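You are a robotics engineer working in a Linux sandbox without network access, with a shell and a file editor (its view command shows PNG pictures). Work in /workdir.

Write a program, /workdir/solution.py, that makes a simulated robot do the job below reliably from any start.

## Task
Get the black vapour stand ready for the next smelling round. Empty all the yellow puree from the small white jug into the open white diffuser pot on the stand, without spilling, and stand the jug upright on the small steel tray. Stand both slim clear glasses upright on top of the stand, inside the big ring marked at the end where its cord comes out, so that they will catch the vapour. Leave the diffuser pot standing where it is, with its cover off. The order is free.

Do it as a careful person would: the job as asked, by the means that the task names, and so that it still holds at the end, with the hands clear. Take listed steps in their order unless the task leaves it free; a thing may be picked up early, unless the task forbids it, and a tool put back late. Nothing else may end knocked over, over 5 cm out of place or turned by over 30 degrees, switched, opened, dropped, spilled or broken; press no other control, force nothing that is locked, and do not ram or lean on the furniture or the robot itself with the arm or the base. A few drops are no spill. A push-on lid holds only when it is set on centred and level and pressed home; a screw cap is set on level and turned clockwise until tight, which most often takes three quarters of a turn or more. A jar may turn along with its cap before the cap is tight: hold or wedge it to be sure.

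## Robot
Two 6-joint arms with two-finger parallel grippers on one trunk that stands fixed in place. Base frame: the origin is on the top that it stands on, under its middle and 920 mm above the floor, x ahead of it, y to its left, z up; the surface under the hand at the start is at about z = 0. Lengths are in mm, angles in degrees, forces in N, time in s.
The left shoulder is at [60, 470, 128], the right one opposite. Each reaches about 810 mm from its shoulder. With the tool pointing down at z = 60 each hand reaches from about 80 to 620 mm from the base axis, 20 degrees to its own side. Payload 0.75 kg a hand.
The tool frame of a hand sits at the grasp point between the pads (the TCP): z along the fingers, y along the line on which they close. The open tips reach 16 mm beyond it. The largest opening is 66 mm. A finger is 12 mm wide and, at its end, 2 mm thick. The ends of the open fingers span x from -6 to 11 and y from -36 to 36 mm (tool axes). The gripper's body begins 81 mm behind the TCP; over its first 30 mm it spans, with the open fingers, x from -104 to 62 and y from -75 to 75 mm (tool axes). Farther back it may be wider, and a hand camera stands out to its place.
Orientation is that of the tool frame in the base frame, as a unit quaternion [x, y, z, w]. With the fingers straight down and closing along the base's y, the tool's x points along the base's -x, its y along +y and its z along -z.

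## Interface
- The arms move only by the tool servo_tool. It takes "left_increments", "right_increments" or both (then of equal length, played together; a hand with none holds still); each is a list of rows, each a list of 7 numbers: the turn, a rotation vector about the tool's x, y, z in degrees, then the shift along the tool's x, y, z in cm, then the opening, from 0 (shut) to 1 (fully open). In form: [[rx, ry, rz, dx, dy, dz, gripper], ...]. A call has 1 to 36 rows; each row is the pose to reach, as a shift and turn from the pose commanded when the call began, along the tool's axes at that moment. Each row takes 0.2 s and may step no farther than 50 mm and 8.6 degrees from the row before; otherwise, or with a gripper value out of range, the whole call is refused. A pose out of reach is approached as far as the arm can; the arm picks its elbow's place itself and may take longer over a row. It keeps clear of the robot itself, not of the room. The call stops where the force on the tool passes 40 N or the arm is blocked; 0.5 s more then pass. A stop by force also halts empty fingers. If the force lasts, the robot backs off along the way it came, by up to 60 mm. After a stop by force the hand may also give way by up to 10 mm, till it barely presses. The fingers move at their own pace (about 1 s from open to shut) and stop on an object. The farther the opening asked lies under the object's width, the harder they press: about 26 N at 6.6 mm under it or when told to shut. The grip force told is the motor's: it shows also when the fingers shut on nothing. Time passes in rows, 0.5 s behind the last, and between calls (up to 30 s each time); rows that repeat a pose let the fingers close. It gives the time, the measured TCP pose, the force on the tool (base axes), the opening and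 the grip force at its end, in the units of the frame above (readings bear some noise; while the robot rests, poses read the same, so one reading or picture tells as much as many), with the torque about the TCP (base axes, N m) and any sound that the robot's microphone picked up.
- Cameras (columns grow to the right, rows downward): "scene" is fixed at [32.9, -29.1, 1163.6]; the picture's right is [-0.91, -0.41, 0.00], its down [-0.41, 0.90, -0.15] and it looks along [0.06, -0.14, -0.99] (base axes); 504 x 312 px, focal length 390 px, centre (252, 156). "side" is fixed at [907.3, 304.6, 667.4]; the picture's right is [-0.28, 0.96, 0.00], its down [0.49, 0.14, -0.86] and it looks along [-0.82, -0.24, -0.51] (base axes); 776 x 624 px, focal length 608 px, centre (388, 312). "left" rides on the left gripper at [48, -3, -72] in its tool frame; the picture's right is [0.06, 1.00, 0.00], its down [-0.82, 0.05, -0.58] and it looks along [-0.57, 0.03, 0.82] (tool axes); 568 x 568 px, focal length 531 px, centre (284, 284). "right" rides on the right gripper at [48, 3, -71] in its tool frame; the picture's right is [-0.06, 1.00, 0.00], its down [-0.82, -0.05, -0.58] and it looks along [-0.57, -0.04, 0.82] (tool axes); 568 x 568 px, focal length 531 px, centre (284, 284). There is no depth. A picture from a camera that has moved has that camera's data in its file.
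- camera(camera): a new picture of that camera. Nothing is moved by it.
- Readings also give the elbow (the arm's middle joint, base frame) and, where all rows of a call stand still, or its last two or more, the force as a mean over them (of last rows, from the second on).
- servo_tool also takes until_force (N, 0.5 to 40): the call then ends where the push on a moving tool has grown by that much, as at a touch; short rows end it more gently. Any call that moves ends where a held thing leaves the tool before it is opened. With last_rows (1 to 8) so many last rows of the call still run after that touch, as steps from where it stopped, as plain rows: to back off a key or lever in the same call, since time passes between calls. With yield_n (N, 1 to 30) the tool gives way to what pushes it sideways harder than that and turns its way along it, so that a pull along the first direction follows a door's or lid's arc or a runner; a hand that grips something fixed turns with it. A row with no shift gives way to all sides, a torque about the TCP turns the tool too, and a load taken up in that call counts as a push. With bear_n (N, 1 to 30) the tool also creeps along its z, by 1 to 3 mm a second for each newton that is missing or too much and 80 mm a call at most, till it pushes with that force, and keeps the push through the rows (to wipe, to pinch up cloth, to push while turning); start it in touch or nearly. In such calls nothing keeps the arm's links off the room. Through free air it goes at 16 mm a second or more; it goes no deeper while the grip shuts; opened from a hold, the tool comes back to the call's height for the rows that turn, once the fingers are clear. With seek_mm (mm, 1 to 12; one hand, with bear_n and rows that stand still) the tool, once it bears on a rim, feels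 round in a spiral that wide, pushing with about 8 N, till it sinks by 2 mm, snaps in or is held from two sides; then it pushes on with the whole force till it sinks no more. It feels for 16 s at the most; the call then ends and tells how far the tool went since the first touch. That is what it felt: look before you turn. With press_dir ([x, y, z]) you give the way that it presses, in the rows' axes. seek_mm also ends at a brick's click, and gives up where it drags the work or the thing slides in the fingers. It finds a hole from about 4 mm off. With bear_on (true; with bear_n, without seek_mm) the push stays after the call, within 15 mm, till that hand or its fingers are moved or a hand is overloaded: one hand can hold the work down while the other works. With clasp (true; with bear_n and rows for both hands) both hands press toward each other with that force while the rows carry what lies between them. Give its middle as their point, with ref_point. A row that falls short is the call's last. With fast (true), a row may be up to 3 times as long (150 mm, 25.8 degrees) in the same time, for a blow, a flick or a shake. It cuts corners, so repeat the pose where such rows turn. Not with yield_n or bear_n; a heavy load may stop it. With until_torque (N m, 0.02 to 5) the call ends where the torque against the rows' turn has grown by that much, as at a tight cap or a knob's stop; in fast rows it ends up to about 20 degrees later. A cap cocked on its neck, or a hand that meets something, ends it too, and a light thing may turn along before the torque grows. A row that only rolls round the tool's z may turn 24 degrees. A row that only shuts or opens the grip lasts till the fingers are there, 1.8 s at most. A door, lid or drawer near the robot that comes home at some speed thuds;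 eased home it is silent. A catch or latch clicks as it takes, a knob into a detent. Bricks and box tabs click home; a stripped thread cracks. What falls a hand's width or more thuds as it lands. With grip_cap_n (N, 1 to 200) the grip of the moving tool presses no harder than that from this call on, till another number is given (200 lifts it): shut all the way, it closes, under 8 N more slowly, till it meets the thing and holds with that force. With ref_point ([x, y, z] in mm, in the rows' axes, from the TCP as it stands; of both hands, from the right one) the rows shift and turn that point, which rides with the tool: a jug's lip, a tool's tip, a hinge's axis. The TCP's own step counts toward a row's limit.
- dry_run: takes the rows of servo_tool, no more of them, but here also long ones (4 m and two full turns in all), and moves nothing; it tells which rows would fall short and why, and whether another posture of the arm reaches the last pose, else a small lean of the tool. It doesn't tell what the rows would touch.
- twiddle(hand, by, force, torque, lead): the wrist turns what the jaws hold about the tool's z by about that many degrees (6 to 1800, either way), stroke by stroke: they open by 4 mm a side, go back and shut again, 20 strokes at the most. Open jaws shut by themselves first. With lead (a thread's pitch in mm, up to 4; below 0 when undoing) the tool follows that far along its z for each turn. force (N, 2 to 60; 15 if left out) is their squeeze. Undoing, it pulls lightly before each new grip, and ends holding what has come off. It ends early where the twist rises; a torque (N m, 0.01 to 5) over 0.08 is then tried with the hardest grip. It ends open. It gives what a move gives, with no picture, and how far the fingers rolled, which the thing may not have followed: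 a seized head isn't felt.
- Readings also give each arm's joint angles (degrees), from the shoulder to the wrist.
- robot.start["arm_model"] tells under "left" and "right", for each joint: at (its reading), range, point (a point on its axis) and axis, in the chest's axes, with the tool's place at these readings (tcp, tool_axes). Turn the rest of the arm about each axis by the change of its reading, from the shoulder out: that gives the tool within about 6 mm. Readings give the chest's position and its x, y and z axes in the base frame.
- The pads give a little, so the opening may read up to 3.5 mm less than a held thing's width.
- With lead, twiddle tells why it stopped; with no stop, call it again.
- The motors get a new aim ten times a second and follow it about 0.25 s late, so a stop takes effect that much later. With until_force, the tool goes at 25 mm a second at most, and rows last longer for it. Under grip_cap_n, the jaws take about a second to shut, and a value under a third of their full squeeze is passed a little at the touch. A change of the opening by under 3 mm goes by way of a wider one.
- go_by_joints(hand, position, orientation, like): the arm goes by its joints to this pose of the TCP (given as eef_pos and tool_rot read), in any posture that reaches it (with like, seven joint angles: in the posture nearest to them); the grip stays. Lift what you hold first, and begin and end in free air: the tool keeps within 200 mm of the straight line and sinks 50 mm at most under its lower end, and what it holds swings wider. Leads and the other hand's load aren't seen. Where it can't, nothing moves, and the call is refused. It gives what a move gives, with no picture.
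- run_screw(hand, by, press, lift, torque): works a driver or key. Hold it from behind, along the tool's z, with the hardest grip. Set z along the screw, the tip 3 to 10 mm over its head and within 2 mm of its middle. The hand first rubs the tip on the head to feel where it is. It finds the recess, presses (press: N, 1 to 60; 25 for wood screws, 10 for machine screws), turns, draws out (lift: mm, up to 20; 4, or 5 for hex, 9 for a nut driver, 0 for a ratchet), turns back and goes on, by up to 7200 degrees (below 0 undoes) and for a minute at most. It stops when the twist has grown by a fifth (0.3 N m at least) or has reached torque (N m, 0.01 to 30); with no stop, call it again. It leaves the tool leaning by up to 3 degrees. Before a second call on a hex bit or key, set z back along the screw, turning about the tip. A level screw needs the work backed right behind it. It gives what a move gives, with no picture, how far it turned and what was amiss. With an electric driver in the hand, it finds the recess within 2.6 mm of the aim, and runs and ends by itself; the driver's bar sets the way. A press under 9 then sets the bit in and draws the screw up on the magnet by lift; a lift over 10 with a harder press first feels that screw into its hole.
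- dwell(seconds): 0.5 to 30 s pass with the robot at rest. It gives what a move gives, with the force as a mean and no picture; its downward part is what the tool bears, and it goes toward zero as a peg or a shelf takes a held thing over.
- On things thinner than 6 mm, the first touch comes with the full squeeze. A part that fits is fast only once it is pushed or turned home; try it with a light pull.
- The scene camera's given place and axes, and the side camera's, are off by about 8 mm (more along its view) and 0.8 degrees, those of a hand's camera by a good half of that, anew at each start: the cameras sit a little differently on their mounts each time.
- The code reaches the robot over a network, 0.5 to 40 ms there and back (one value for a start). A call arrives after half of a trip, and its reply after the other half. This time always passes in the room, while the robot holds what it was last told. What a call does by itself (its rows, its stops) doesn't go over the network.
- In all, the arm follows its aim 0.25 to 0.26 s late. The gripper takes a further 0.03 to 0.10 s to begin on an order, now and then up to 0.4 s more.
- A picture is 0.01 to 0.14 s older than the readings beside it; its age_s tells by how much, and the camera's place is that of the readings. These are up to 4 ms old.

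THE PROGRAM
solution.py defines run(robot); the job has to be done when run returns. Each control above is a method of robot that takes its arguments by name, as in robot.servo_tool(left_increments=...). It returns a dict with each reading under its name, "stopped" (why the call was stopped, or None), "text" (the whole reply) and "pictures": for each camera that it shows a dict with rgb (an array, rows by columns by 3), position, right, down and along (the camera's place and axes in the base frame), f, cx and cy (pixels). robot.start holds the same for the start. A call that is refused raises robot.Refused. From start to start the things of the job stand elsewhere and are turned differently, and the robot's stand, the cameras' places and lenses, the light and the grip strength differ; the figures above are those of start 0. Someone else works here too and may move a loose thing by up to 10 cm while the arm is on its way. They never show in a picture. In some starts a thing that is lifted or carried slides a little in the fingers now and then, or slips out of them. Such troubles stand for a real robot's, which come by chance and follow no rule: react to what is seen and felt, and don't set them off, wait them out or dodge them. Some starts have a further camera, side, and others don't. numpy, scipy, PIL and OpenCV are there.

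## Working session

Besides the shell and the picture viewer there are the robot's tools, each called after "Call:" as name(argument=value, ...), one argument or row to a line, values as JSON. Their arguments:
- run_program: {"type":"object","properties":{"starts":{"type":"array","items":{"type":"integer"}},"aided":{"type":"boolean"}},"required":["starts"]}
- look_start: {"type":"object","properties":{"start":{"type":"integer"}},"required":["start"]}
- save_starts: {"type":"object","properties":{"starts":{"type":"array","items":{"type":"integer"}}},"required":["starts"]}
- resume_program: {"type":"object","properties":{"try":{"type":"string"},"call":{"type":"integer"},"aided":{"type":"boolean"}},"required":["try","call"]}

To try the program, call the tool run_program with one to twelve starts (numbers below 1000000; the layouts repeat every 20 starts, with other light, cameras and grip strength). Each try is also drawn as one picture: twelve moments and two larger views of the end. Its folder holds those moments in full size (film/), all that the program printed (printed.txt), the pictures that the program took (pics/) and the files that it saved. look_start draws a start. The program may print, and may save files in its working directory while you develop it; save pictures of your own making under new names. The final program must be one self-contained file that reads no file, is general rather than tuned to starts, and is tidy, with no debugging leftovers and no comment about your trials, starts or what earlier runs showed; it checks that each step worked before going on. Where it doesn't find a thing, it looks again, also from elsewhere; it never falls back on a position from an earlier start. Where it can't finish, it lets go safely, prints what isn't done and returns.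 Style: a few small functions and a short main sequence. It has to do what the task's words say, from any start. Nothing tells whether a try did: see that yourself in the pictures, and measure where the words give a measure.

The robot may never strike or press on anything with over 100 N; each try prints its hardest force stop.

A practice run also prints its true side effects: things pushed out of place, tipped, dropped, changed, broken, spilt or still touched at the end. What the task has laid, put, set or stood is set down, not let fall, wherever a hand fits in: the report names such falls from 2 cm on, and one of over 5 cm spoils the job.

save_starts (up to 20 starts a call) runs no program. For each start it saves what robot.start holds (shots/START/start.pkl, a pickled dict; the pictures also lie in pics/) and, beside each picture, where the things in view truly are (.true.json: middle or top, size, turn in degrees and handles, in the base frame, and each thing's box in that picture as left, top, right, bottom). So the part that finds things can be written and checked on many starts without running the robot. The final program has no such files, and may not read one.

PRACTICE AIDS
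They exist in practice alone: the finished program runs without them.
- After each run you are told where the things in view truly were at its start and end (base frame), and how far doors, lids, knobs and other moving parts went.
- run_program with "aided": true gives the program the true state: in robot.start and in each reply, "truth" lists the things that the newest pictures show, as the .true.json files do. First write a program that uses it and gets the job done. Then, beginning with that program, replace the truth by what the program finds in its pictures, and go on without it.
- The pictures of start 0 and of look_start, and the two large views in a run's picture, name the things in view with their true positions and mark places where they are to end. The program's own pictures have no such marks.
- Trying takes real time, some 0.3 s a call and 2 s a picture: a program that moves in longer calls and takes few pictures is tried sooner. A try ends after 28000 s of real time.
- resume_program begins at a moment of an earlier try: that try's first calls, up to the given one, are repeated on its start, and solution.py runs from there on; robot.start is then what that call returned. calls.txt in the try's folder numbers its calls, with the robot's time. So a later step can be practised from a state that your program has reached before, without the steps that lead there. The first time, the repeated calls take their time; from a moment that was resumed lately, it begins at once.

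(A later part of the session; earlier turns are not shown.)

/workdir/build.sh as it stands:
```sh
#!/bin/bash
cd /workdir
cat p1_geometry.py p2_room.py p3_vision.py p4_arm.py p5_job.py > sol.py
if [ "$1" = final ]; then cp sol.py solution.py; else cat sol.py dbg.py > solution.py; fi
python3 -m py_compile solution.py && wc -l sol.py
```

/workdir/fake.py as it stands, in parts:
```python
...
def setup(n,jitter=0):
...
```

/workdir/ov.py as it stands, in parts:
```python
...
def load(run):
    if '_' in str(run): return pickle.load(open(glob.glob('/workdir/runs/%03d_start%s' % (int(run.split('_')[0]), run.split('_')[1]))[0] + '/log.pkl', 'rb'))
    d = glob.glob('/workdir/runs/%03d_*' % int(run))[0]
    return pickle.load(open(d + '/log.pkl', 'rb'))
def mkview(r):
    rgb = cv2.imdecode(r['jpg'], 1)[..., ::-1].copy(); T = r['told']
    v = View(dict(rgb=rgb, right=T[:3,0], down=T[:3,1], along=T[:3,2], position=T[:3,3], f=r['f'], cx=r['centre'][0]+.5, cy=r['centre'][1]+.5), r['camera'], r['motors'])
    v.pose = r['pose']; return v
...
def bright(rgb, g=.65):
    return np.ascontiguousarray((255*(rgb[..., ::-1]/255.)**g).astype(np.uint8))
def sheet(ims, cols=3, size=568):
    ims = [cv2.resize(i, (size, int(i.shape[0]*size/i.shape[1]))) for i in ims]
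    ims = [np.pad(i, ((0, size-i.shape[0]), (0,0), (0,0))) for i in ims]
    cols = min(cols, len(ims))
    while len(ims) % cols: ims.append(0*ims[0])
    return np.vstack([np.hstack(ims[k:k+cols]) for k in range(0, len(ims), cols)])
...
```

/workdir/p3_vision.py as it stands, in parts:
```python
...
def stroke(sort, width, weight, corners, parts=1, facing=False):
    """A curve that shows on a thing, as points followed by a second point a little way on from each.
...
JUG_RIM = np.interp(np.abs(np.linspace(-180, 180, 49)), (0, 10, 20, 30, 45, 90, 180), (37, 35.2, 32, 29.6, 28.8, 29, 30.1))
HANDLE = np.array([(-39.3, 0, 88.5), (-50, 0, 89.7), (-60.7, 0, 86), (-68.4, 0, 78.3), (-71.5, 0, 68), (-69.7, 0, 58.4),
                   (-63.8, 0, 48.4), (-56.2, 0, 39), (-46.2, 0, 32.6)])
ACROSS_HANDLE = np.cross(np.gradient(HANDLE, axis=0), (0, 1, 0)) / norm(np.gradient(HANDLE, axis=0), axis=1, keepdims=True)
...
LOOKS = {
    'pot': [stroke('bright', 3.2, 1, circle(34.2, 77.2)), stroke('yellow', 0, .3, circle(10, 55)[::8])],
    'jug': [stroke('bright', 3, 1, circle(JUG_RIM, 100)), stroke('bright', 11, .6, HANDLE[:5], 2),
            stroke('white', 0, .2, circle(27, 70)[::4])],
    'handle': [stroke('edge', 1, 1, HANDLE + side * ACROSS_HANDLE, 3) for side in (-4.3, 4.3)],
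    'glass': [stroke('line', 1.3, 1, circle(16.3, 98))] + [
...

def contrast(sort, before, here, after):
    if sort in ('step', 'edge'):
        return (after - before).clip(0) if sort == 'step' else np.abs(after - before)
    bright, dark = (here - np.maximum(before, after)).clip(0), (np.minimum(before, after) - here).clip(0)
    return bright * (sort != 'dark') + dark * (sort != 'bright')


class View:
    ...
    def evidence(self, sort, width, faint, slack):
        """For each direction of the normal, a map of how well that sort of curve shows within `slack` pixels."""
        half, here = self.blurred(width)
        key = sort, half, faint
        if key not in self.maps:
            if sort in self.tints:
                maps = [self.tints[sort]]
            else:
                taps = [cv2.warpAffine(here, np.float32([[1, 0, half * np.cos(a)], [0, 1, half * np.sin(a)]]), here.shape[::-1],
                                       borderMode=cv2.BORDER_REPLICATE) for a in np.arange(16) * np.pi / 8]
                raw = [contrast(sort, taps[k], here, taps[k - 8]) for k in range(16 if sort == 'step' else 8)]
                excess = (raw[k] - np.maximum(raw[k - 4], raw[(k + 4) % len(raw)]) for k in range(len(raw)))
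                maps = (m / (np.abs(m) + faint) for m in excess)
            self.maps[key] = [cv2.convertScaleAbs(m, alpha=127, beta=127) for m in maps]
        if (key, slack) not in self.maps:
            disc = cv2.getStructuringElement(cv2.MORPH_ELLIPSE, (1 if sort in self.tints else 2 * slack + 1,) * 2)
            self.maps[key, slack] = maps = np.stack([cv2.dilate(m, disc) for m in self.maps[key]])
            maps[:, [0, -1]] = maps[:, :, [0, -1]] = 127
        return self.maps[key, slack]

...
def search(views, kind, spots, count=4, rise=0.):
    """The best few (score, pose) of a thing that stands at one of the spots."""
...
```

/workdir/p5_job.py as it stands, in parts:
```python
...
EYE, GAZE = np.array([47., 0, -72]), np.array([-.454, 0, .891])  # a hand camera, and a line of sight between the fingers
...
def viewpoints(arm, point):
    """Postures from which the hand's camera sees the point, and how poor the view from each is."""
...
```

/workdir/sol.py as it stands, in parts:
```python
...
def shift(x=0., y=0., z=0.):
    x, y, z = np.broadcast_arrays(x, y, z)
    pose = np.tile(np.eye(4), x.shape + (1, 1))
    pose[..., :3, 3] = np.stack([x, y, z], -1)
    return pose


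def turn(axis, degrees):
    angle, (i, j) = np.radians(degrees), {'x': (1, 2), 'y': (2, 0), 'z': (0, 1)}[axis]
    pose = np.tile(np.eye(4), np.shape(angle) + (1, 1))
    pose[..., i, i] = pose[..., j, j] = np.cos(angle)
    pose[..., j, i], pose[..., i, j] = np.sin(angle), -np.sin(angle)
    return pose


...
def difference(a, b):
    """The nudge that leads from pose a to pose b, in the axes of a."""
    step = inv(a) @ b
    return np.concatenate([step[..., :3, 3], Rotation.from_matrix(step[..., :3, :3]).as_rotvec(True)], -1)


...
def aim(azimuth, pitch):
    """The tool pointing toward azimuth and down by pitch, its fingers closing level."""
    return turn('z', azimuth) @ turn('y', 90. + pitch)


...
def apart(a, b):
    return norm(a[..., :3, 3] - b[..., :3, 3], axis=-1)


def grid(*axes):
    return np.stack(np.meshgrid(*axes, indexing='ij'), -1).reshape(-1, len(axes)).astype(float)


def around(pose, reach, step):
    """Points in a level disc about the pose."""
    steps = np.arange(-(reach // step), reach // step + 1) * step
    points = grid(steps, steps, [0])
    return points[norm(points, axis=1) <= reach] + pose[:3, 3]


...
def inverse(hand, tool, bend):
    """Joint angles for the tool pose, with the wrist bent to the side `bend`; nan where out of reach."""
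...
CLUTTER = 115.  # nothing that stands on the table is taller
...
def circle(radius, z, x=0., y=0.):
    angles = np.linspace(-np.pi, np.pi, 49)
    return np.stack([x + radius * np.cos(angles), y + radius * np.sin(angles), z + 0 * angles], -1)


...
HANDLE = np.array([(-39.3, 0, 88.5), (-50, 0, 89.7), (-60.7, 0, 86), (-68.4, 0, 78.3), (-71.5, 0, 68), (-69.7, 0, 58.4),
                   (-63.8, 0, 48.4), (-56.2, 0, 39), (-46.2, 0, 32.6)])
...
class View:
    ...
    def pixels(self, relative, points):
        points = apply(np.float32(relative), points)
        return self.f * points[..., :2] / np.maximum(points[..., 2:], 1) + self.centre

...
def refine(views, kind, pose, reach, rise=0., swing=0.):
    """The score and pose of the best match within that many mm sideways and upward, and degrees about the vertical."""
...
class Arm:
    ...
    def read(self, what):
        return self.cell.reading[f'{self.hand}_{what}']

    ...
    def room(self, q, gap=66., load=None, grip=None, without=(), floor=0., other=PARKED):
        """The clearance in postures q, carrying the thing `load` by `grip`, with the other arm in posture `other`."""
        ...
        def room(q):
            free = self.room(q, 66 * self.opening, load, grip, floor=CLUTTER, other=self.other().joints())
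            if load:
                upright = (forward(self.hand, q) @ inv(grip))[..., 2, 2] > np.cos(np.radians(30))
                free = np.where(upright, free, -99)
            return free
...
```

View /workdir/v/ov.png

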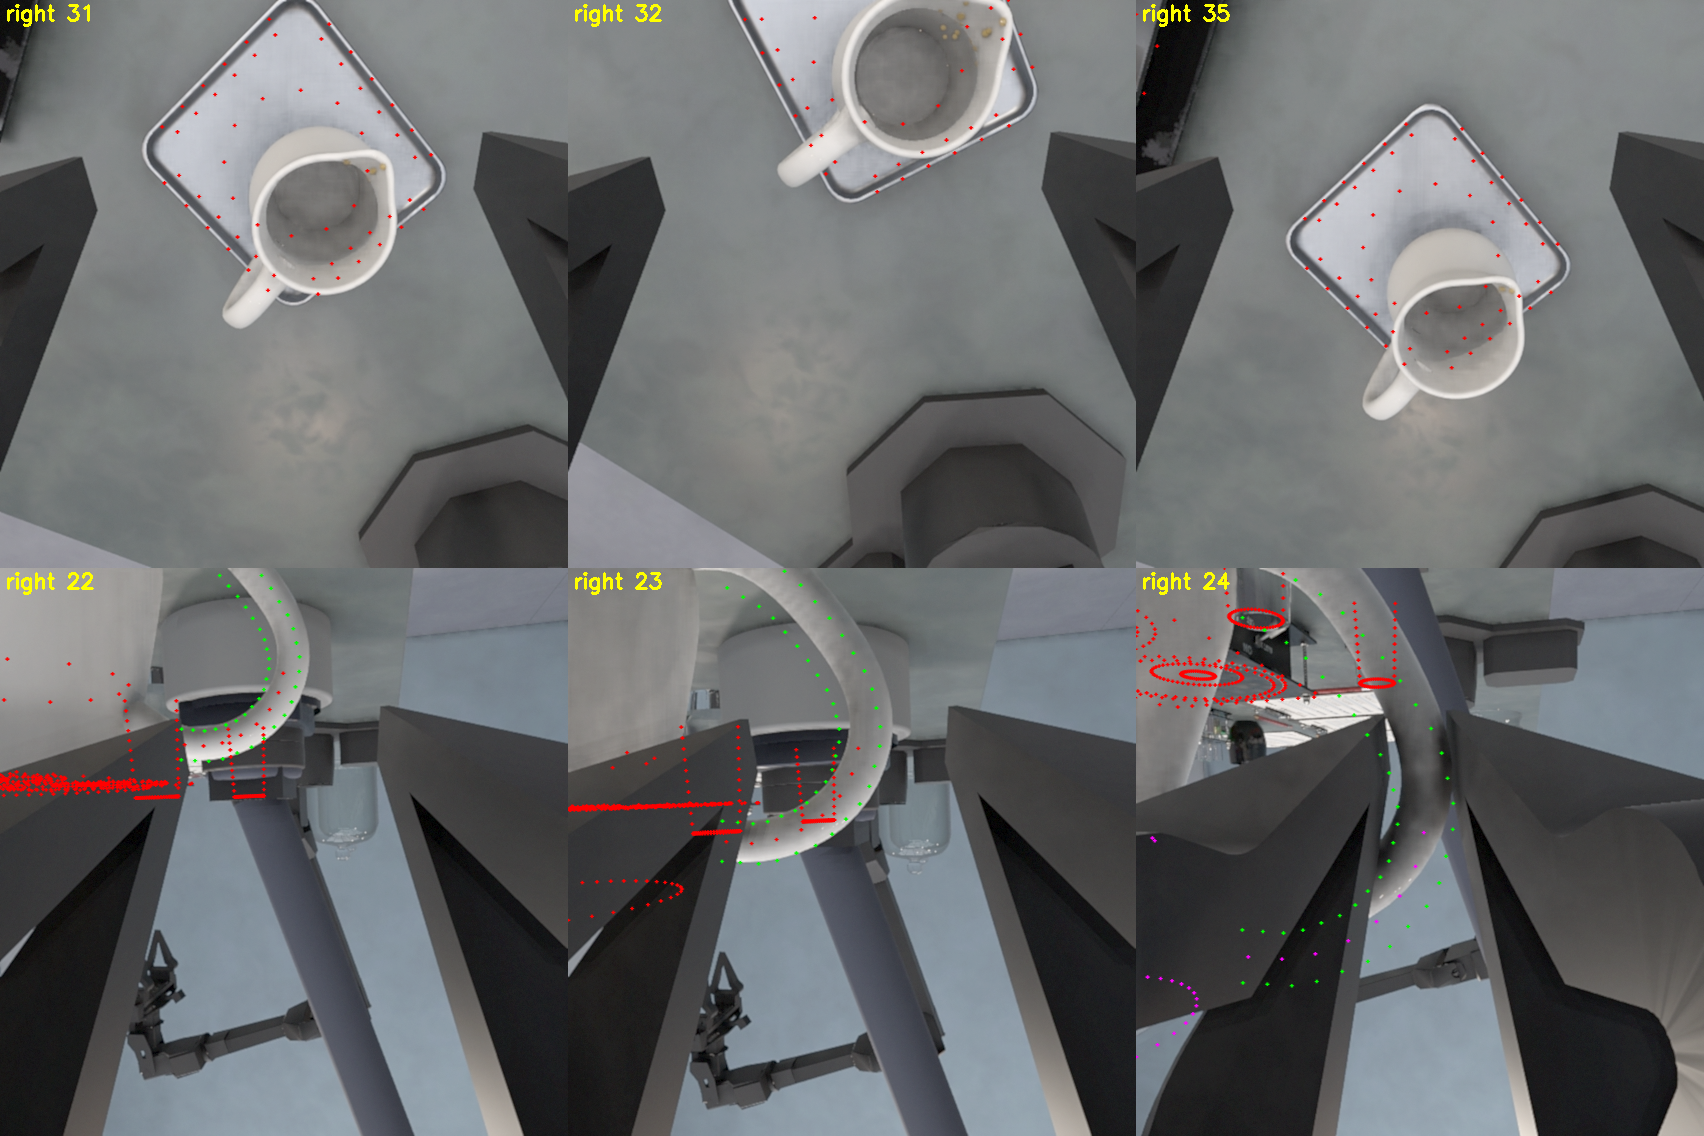

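```bash
cd /workdir && cat > hfit.py <<'EOF'
from ov import *
from scipy.optimize import least_squares
from scipy.interpolate import CubicSpline
np.set_printoptions(precision=1, suppress=True, linewidth=200)
groups = [('8_1',[17]),('9_3',[22,23]),('9_3',[20]),('9_4',[13,14]),('9_2',[14]),('9_2',[16]),('9_4',[16])]
G=[]
for run, ns in groups:
    L=load(run); vs=[mkview(L['views'][n]) for n in ns]; P=L['views'][ns[0]]['things']['jug']
    s,P=refine(vs,'handle',P,16,8); G.append([vs,P]); print(run,ns,round(s,2))
H0=HANDLE.copy(); t=np.arange(len(H0)); sp=CubicSpline(t,H0); tt=np.linspace(0.3,8,47)
C=sp(tt); D=sp(tt,1); D/=norm(D,axis=1,keepdims=True); N=np.cross(D,(0,1,0))
def curves(x):
    off=CubicSpline(t,x[:9])(tt); r=x[9]
    return [C+(off+s*r)[:,None]*N for s in(-1,1)]
x=np.r_[np.zeros(9),4.3,np.zeros(4*len(G))]
def pose(x,g): p=x[10+4*g:14+4*g]; return G[g][1]@shift(*p[:3])@shift(-71,0,65)@turn('y',p[3])@shift(71,0,-65)
for reach in (12,8,5,4):
    obs=[]
    for g,(vs,P) in enumerate(G):
        for v in vs:
            rel=inv(v.pose)@pose(x,g); L=cv2.GaussianBlur(v.light,(0,0),1.2)
            for k,c in enumerate(curves(x)):
                at=v.pixels(rel,c); d=v.pixels(rel,c+D)-at; d/=norm(d,axis=1,keepdims=True); n=np.c_[-d[:,1],d[:,0]]
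                st=np.arange(-reach,reach+.1,.25)
                f=lambda o: cv2.remap(L,np.float32(at[:,None]+n[:,None]*(st+o)[:,None]),None,cv2.INTER_LINEAR,borderValue=np.nan)
                pr=np.nan_to_num(np.abs(f(1.5)-f(-1.5))); pk=pr.argmax(1); top=pr.max(1)
                fingers=np.nan_to_num(np.minimum(f(4),f(-4))[np.arange(len(pk)),pk])
                w=(top>.08)*(np.abs(st[pk])<reach-.5)
                obs.append((g,v,k,n,(at*n).sum(1)+st[pk],w))
    def res(x):
        cs=curves(x); r=[((v.pixels(inv(v.pose)@pose(x,g),cs[k])*n).sum(1)-tg)*w for g,v,k,n,tg,w in obs]
        return np.r_[np.concatenate(r),x[:9]/3,np.diff(x[:9],2)/1.5,x[10:]/np.tile([6,10,3,1],len(G)),(x[4]-0)*3]
    x=least_squares(res,x,loss='cauchy',f_scale=1.).x
    print(reach,x[:10],np.median(np.abs(res(x))))
for g in range(len(G)): print(groups[g],difference(load(groups[g][0])['views'][groups[g][1][0]]['things']['jug'],pose(x,g)))
D9=sp(t,1); D9/=norm(D9,axis=1,keepdims=True); print((H0+x[:9,None]*np.cross(D9,(0,1,0))).round(1).tolist())
ims=[]
for g,(vs,P) in enumerate(G):
    for v in vs:
        im=bright(v.rgb)
        for c in curves(x):
            for u in v.pixels(inv(v.pose)@pose(x,g),c): cv2.circle(im,(int(u[0]*16+8),int(u[1]*16+8)),18,(0,0,255),-1,cv2.LINE_AA,4)
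        ims.append(im)
cv2.imwrite('v/ov.png',sheet(ims,3,480))
EOF
OMP_NUM_THREADS=1 python3 hfit.py
```

```text
8_1 [17] 0.48
9_3 [22, 23] 0.58
9_3 [20] 0.37
9_4 [13, 14] 0.54
9_2 [14] 0.58
9_2 [16] 0.45
9_4 [16] 0.24
12 [ 0.6  0.3  0.7  0.9  0.5  0.3 -0.3 -0.1 -0.9  4.4] 1.0977435798388058
8 [ 0.7  0.2  0.7  0.9  0.5  0.2 -0.3 -0.1 -0.9  4.5] 0.717938956632878
5 [ 0.4  0.3  0.7  0.9  0.5  0.2 -0.3 -0.1 -0.9  4.4] 0.477709259601653
4 [ 0.5  0.3  0.8  0.9  0.5  0.2 -0.3 -0.1 -0.9  4.5] 0.30301637298171613
('8_1', [17]) [ 0.7  4.3 -2.7  0.   0.   0. ]
('9_3', [22, 23]) [-2.9  3.  -1.9  0.   0.  -0. ]
('9_3', [20]) [-7.4  3.2  5.6  0.   0.   0. ]
('9_4', [13, 14]) [-6.3  0.  -3.3  0.   0.   0. ]
('9_2', [14]) [-2.3 -3.2  6.   0.   0.   0. ]
('9_2', [16]) [ 9.   4.5  5.7 -0.   0.  -0. ]
('9_4', [16]) [-1.5  9.1  2.5  0.   0.  -0. ]
[[-39.5, 0.0, 88.0], [-50.0, 0.0, 89.4], [-60.3, 0.0, 85.4], [-67.6, 0.0, 77.9], [-71.0, 0.0, 68.0], [-69.5, 0.0, 58.5], [-64.1, 0.0, 48.2], [-56.3, 0.0, 38.9], [-46.5, 0.0, 31.7]]
```

View /workdir/v/ov.png

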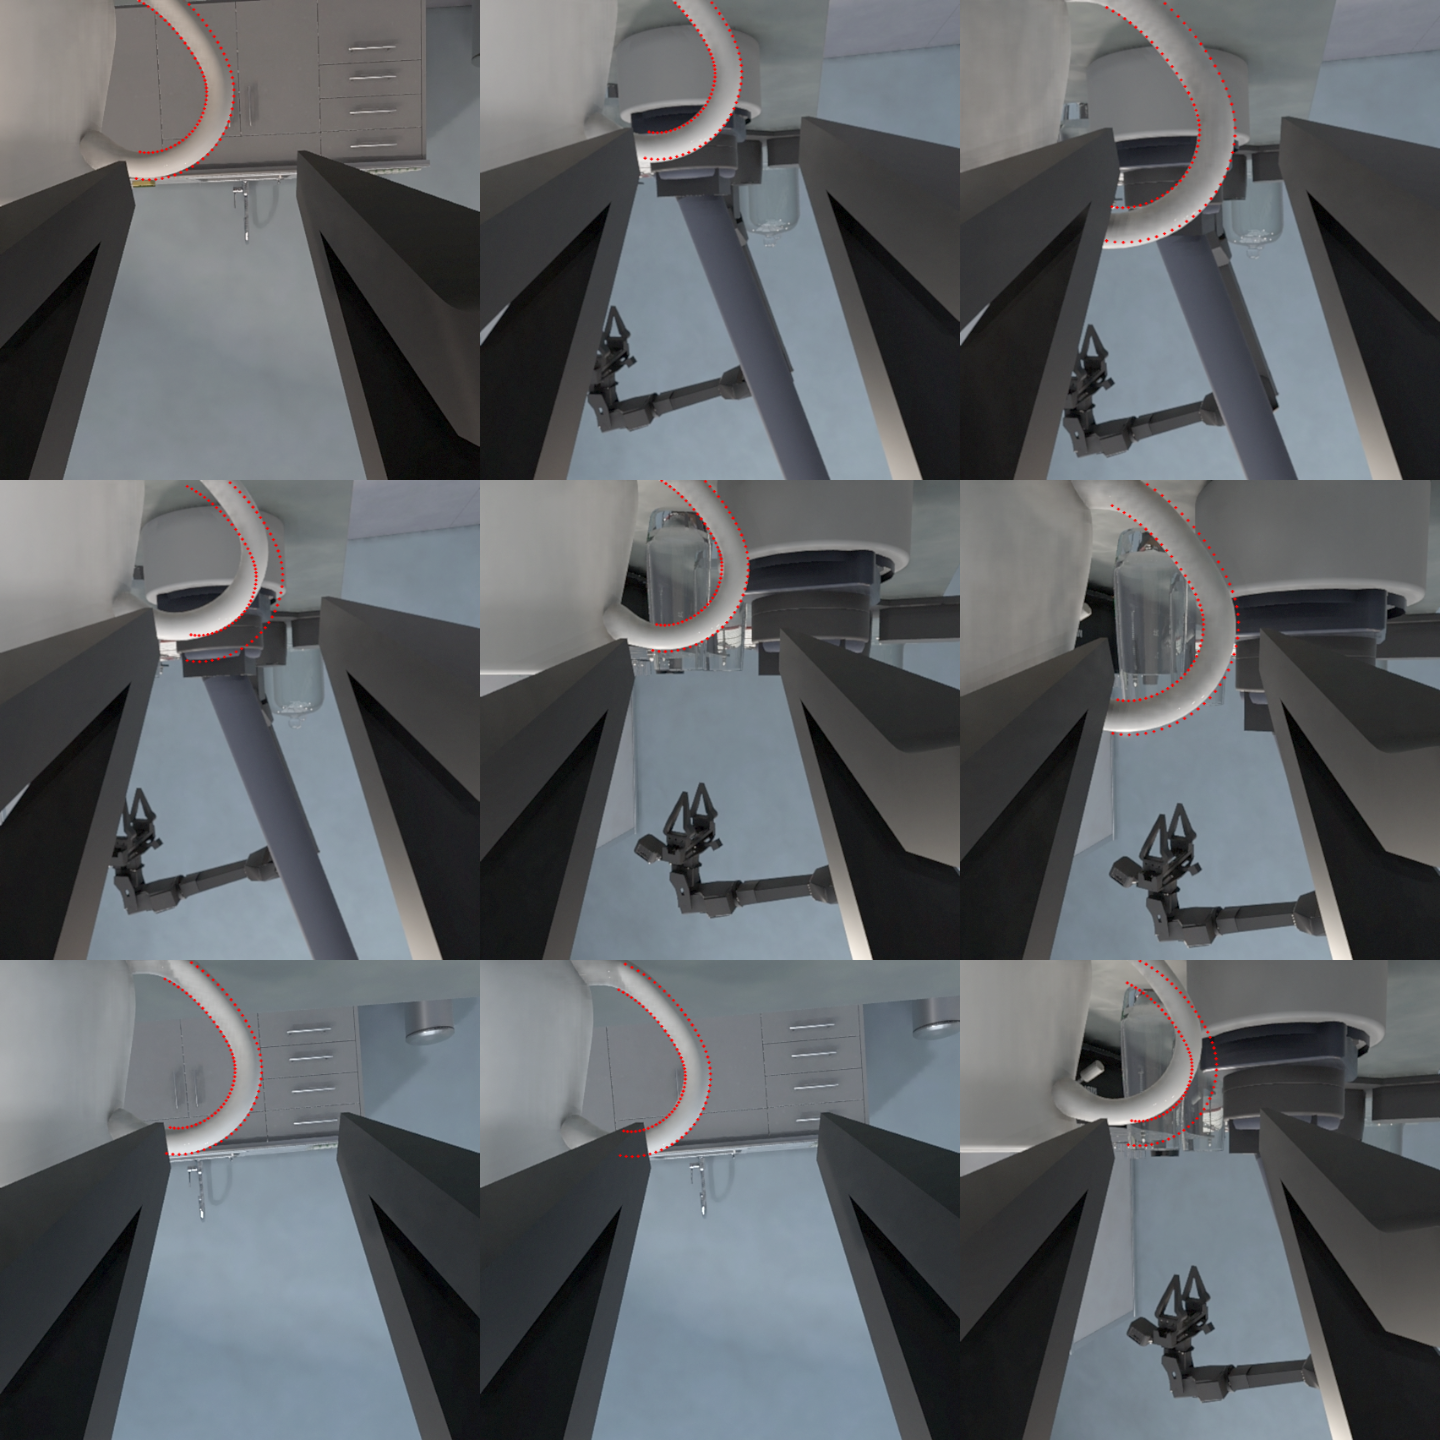

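```bash
cd /workdir && python3 - <<'EOF'
s = open('p3_vision.py').read()
s = s.replace('''HANDLE = np.array([(-39.3, 0, 88.5), (-50, 0, 89.7), (-60.7, 0, 86), (-68.4, 0, 78.3), (-71.5, 0, 68), (-69.7, 0, 58.4),
                   (-63.8, 0, 48.4), (-56.2, 0, 39), (-46.2, 0, 32.6)])''','''HANDLE = np.array([(-39.5, 0, 88), (-50, 0, 89.5), (-60.5, 0, 85.6), (-67.9, 0, 78), (-71.3, 0, 68), (-69.8, 0, 58.4),
                   (-64.2, 0, 48.1), (-56.4, 0, 38.8), (-46.5, 0, 31.7)])''')
s = s.replace("for side in (-4.3, 4.3)],", "for side in (-4.5, 4.5)] + [\n        stroke('bright', 9, .5, HANDLE[1:-1], 2)],")
s = s.replace('''    bright, dark = (here''', '''    if sort == 'rim':
        return (here - np.maximum(before, after - RIMC)).clip(0)
    bright, dark = (here''')
s = s.replace("16 if sort == 'step' else 8", "16 if sort in ('step', 'rim') else 8")
s = s.replace("def contrast(", "RIMC = .15\ndef contrast(")
open('p3_vision.py','w').write(s)
EOF
./build.sh; cat > jt.py <<'EOF'
import ov
from ov import *
np.set_printoptions(precision=2, suppress=True, linewidth=200)
cases=[('8_1',14,(-7.5,-149,0,89)),('9_2',8,(45.8,-157,0,94)),('9_2',9,(42,-158.7,0,94)),('9_2',15,(54.5,-167,0,91)),('9_3',16,(17.6,-172.4,0,22)),('9_3',19,(20.9,-177.6,0,-9)),
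('9_3',31,(260.8,-201.3,4,-12)),('9_3',32,(260.8,-201.3,4,-12)),('9_3',33,(260.8,-201.3,4,-12)),('9_3',34,(260.8,-201.3,4,-12)),('9_3',35,(260.8,-201.3,4,-12)),('9_4',8,(73.3,-129,0,-22)),('9_5',8,(124.4,-255,0,-45)),
('8_1',11,(-7.5,-149,0,89)),('9_2',1,(52,-161,0,92)),('9_3',29,None),('9_4',1,(73,-125,0,-20)),('9_4',2,(73,-125,0,-20)),('9_5',1,(111.7,-250,0,-47))]
Ls={r:load(r) for r in {c[0] for c in cases}}
variants={'old':[stroke('bright', 3, 1, circle(JUG_RIM, 100)), stroke('bright', 11, .6, HANDLE[:5], 2), stroke('white', 0, .2, circle(27, 70)[::4])],
 'rim':[stroke('rim', 3, 1, circle(JUG_RIM, 100)), stroke('bright', 11, .3, HANDLE[:5], 2), stroke('white', 0, .1, circle(27, 70)[::4])]}
for name,c in (('old',0),('rim',.1),('rim',.25)):
    LOOKS['jug']=variants[name]; ov.RIMC=c; out=[]
    for run,n,p in cases:
        if p is None: continue
        v=mkview(Ls[run]['views'][n]); P=shift(*p[:3])@turn('z',p[3])
        s,Q=refine([v],'jug',P,8,0,6)
        spots=around(P,130,6); spots=spots[norm(spots-Q[:3,3],axis=1)>24]
        f=[sc for sc,F in search([v],'jug',spots,3) if apart(F,Q)>15]
        out.append((s,max(f),*(Q-P)[:2,3]))
    print(name,c); print(np.array(out).T)
EOF
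OMP_NUM_THREADS=1 python3 jt.py
```

```text
1101 sol.py
old 0
[[  0.7    0.42   0.46   0.43   0.56   0.49   0.32   0.45   0.48   0.46   0.43   0.68   0.62   0.6    0.6    0.65   0.2    0.56]
 [  0.33   0.32   0.31   0.34   0.32   0.32   0.33   0.34   0.32   0.4    0.41   0.3    0.34   0.35   0.34   0.33   0.35   0.37]
 [  0.1    0.01   0.01  -1.57  -0.05   0.     0.1   -3.1   -0.08  -0.61  -1.15   0.01  -0.01  -0.69  10.68   2.28  -8.33 -15.02]
 [  0.14  -0.26  -0.14   3.01   0.06  -0.17  -0.1   -0.78  -0.82   0.23  -0.97   0.02  -0.17   0.79  14.28   4.58  -9.07   9.57]]
rim 0.1
[[  0.71   0.37   0.42   0.38   0.61   0.47   0.36   0.48   0.45   0.53   0.5    0.68   0.67   0.6    0.63   0.63   0.26   0.19]
 [  0.22   0.24   0.25   0.25   0.25   0.25   0.19   0.19   0.25   0.26   0.26   0.23   0.25   0.29   0.26   0.23   0.22   0.27]
 [  0.12   0.11   0.22  -1.61   0.14   0.06   0.02  -2.87   0.59  -0.75  -1.28   0.12   0.17  -0.63  10.83   2.3   -3.1  -12.61]
 [  0.13  -0.16  -0.16   2.73  -0.06  -0.16   0.11  -0.7   -0.15   0.43  -0.86   0.    -0.17   0.83  14.46   4.54  -7.01   1.04]]
rim 0.25
[[  0.71   0.34   0.44   0.46   0.67   0.62   0.55   0.55   0.63   0.59   0.6    0.67   0.7    0.62   0.66   0.61   0.32   0.48]
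 [  0.23   0.25   0.27   0.27   0.26   0.26   0.25   0.2    0.23   0.22   0.23   0.19   0.26   0.31   0.28   0.25   0.26   0.28]
 [  0.17   1.51   0.37  -1.63   0.45   0.2    0.02  -2.65   0.54  -0.89  -1.35   0.33   0.45  -0.89  10.83   2.35  -2.39 -14.24]
 [  0.12   2.22  -0.03   2.25  -0.14  -0.32   0.01  -0.43   0.18   0.31  -0.92  -0.07  -0.19   1.04  14.58   4.51  -6.76   9.28]]
```

```bash
cd /workdir && awk '/serve_glass  second/{p=1} p' runs/009_start5/printed.txt | sed -E 's/ +/ /g' | cut -c1-150 | sed -n 5,34p; grep -n "" runs/009_start5/calls.txt | sed -n '178,186p' | cut -c1-400; grep -h "TEXT" runs/009_*/printed.txt | sed -E 's/ +/ /g' | cut -c1-220
```

```text
 244 295 #166 search [left@28] glass arr3370 -> [[0.29 (102.7 25.9 0.0 y0 t0.0)] [0.16 (103.5 32.4 0.0 y0 t0.0)] [0.12 (101.6 15.9 0.0 y0 t0.0)]]
 244 296 #166 > grasp left second glass (102.7 25.9 0.0 y-20 t0.0) (3.0 0.0 72.0 y180 t180.0) [84.2 17.5 71.8 -0. 90.7 64.2]
 248 298 #168 travel left [84.2 17.5 71.8 -0. 90.7 64.2] at [106.7 29.3 194.1]
 249 299 #169 jaws w 66.1 f 0.0
 250 300 #170 slide to [105.5 24.9 152. ] err [ 0.8 -0.2 -1.5] F [0.1, -1.8, 5.4] w 66.1
 250 300 #170 settle err [ 0.9 -0.1 -1.5 0.4 -0.1 0.3] bias [0. 0. 0. 0. 0. 0.]
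 250 300 #170 > sight left second glass (102.7 25.9 0.0 y-20 t0.0) (3.0 0.0 72.0 y180 t180.0)
 250 301 #171 refine [left@29] glass (102.7 25.9 0.0 y-20 t0.0) 12 -> [0.30 (104.0 25.4 0.0 y-20 t0.0)]
 251 302 #172 slide to [106.8 24.4 107. ] err [-0.2 0.9 -0.3] F [0.6, -2.5, 5.6] w 66.1
 251 302 #172 settle err [-0.4 -0.8 -0.3 0.4 -0. 0.3] bias [0. 0. 0. 0. 0. 0.]
 251 302 #172 > sight left second glass (104.0 25.4 0.0 y-20 t0.0) (3.0 0.0 72.0 y180 t180.0)
 251 303 #173 refine [left@30] glass (104.0 25.4 0.0 y-20 t0.0) 12 -> [0.29 (103.6 25.1 0.0 y-20 t0.0)]
 253 305 #174 slide to [106.4 24.1 72. ] err [ 0.2 0.5 -0.3] F [0.5, -2.0, 6.0] w 66.1
 253 305 #174 settle err [ 0. -0.5 -0.3 0.4 -0.2 0.1] bias [0. 0. 0. 0. 0. 0.]
 255 306 #175 jaws w 35.3 f 27.5
 255 306 #175 > lift left
 256 308 #176 slide to [106.5 24.8 100.8] err [ -0.6 4. -18.2] F [-0.5, 5.4, -7.3] w 35.3
 259 311 #177 slide to [106.5 24.8 236.7] err [ -0.1 -1.5 -22.1] F [0.6, 1.0, -8.0] w 35.3
 259 311 #177 > put left arr558 arr558
 262 315 #180 travel left [ 59.7 32.3 40.8 -0.1 107.3 50. ] at [310.4 39.3 233.5]
 262 316 #181 TRUTH aroma glass (306.0, 42.0, 211.0) -61.0 0
 262 316 #181 feel score 0.35 grip [ 4.3 0.5 73.7] thing (301.4 39.4 160.3 y-10 t3.7)
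 262 316 #181 > set_down left (308.2 42.1 75.0 y-10 t0.0)
 264 319 #182 slide to [312.4 41.9 190.7] err [ 1.8 -0. -23.1] F [13.0, -21.5, 4.3] w 35.3
 265 320 #183 slide to [312.4 41.9 190.7] err [ 0.5 -1.3 -12.9] F [11.6, -21.4, 4.1] w 35.3
 266 321 #184 slide to [312.4 41.9 190.7] err [-0.4 -0.5 -3.2] F [11.2, -20.3, 4.5] w 35.3
 267 322 #185 slide to [312.4 41.9 190.7] err [-0.5 -0.5 -3. ] F [2.8, -3.5, -4.9] w 35.3
 267 322 #186 slide to [312.4 41.9 190.7] err [-0.7 0. 2. ] F [-2.9, 5.8, -8.4] w 35.3
 268 323 #187 slide to [312.4 41.9 190.7] err [-0.6 0.1 2.3] F [0.1, -1.3, -3.5] w 35.3
 268 323 #187 settle err [-0.5 0. 2.3 -0.1 0.2 0. ] bias [-0.6 1.7 22.4 -2.2 -1.4 -0.3]
178:178 260.2 s go_by_joints
179:179 261.3 s go_by_joints
180:180 262.4 s go_by_joints
181:181 262.4 s camera
182:182 264.2 s servo_tool
183:183 265.2 s servo_tool
184:184 266.0 s servo_tool
185:185 266.7 s servo_tool
186:186 267.4 s servo_tool
 184 244 #99 TEXT right hand out of reach, approached as far as the arm can: row 7 (row 7: joint 1 at its end (1 is at the shoulder); short by 8.0 mm and 0.0 degrees)
```

```bash
cd /workdir && OMP_NUM_THREADS=1 python3 - <<'EOF'
from fake import *
for n in range(20):
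    r,c=setup(n); c.margin=50; j=c.things['jug']; c.things={k:c.things[k] for k in('robot','stand','pot')}
    print(n,[len(viewpoints(a,c.things['pot'][:3,3]+(0,0,77))[0]) for a in c.arms],[len(viewpoints(a,j[:3,3]+(0,0,100))[0]) for a in c.arms],c.things['pot'][:2,3], end=' | ')
EOF
grep -m8 travel runs/009_start2/printed.txt | cut -c1-120
```

```text
0 [8, 0] [7, 0] [252. -87.] | 1 [8, 6] [23, 0] [259. -14.] | 2 [0, 6] [20, 0] [305.  78.] | 3 [5, 8] [20, 0] [249.  18.] | 4 [0, 3] [23, 3] [356.  13.] | 5 [0, 10] [8, 0] [302. 153.] | 6 [5, 1] [8, 0] [295. -41.] | 7 [0, 6] [0, 6] [-150.  129.] | 8 [0, 8] [24, 1] [263. 169.] | 9 [1, 6] [9, 0] [288.  58.] | 10 [4, 5] [6, 0] [296.  16.] | 11 [0, 8] [23, 0] [289.  99.] | 12 [0, 7] [19, 0] [244. 140.] | 13 [7, 0] [0, 0] [ 254. -132.] | 14 [5, 5] [23, 0] [285.  -9.] | 15 [0, 5] [22, 0] [345.  43.] | 16 [0, 8] [23, 4] [327. 182.] | 17 [0, 8] [22, 7] [328. 116.] | 18 [1, 5] [23, 6] [295.  40.] | 19 [0, 8] [8, 0] [283. 101.] |    18   37 #8   travel left [  64.4   -0.5   80.8  -17.    74.8 -144.8] at [299.9 102.8 300.5]
   28   46 #17   travel left [ 49.7  -1.9  82.5  13.   72.3 153.7] at [311.8 106.7 293.5]
   33   50 #22   travel left [61.2 -9.  92.9 -4.2 81.8 16.3] at [249.  156.8 262.1]
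   35   53 #25   travel left [ 47.3  -7.6  91.3   7.   83.  -27.8] at [288.1 186.6 266.6]
   55   97 #28    travel left [  0. -19.  91.   0. 109.   0.] at [305.7 468.2 315.2]
   58   99 #30    travel right [57.1 10.9 90.8 12.6 86.6 55.5] at [ 231.2 -128.6  155.4]
   67  116 #32    travel right [86.9 -8.3 95.9 14.3 96.9 73.1] at [  29.8 -162.9  244.7]
   70  121 #35    travel right [ 90.   -4.2  91.4   7.7 105.7  31.2] at [  34.3 -179.1  249.3]
```

```bash
cd /workdir && OMP_NUM_THREADS=1 python3 - <<'EOF'
from fake import *
r,c=setup(2); c.margin=50; c.things={k:c.things[k] for k in('robot','stand','pot')}
arm=c.arms[0]; point=c.things['pot'][:3,3]+(0,0,77)
azimuth, pitch, distance = grid([60,75], (45,60,75, 90), (240, 300)).T
tools = shift(*point) @ aim(azimuth, pitch) @ shift(*-(EYE + distance[:, None] * GAZE).T)
q = inverse(arm.hand, tools, 1)
print(np.c_[azimuth,pitch,distance,tools[:,:3,3],q,arm.room(q,floor=CLUTTER)])
EOF
```

```text
[[  60.   45.  240.  233.  -47.  208.   71.   -6.  112.  -16.   30.   22.   77.]
 [  60.   45.  300.  204.  -96.  227.   74.  -17.  119.  -17.   35.   24.   80.]
 [  60.   60.  240.  243.  -30.  244.   69.    3.   88.   -5.   59.   11.   69.]
 [  60.   60.  300.  218.  -73.  277.   71.   -6.   93.   -6.   64.   12.   66.]
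 [  60.   75.  240.  257.   -6.  273.   68.   21.   54.   -2.   91.    8.   45.]
 [  60.   75.  300.  237.  -40.  318.   69.   14.   55.   -2.   96.    8.   40.]
 [  60.   90.  240.  274.   24.  294.   67.   nan   nan   nan   nan   nan -306.]
 [  60.   90.  300.  260.    1.  347.   67.   nan   nan   nan   nan   nan -306.]
 [  75.   45.  240.  268.  -61.  208.   58.   -5.  111.   23.   32.  -32.   77.]
 [  75.   45.  300.  253. -116.  227.   54.  -16.  118.   25.   37.  -35.   80.]
 [  75.   60.  240.  273.  -42.  244.   61.    4.   87.    8.   60.  -17.   68.]
 [  75.   60.  300.  260.  -91.  277.   58.   -5.   92.    9.   65.  -18.   65.]
 [  75.   75.  240.  280.  -15.  273.   63.   21.   53.    3.   91.  -12.   45.]
 [  75.   75.  300.  270.  -54.  318.   62.   15.   54.    3.   97.  -12.   40.]
 [  75.   90.  240.  289.   18.  294.   65.   nan   nan   nan   nan   nan -306.]
 [  75.   90.  300.  282.   -8.  347.   64.   nan   nan   nan   nan   nan -306.]]
```

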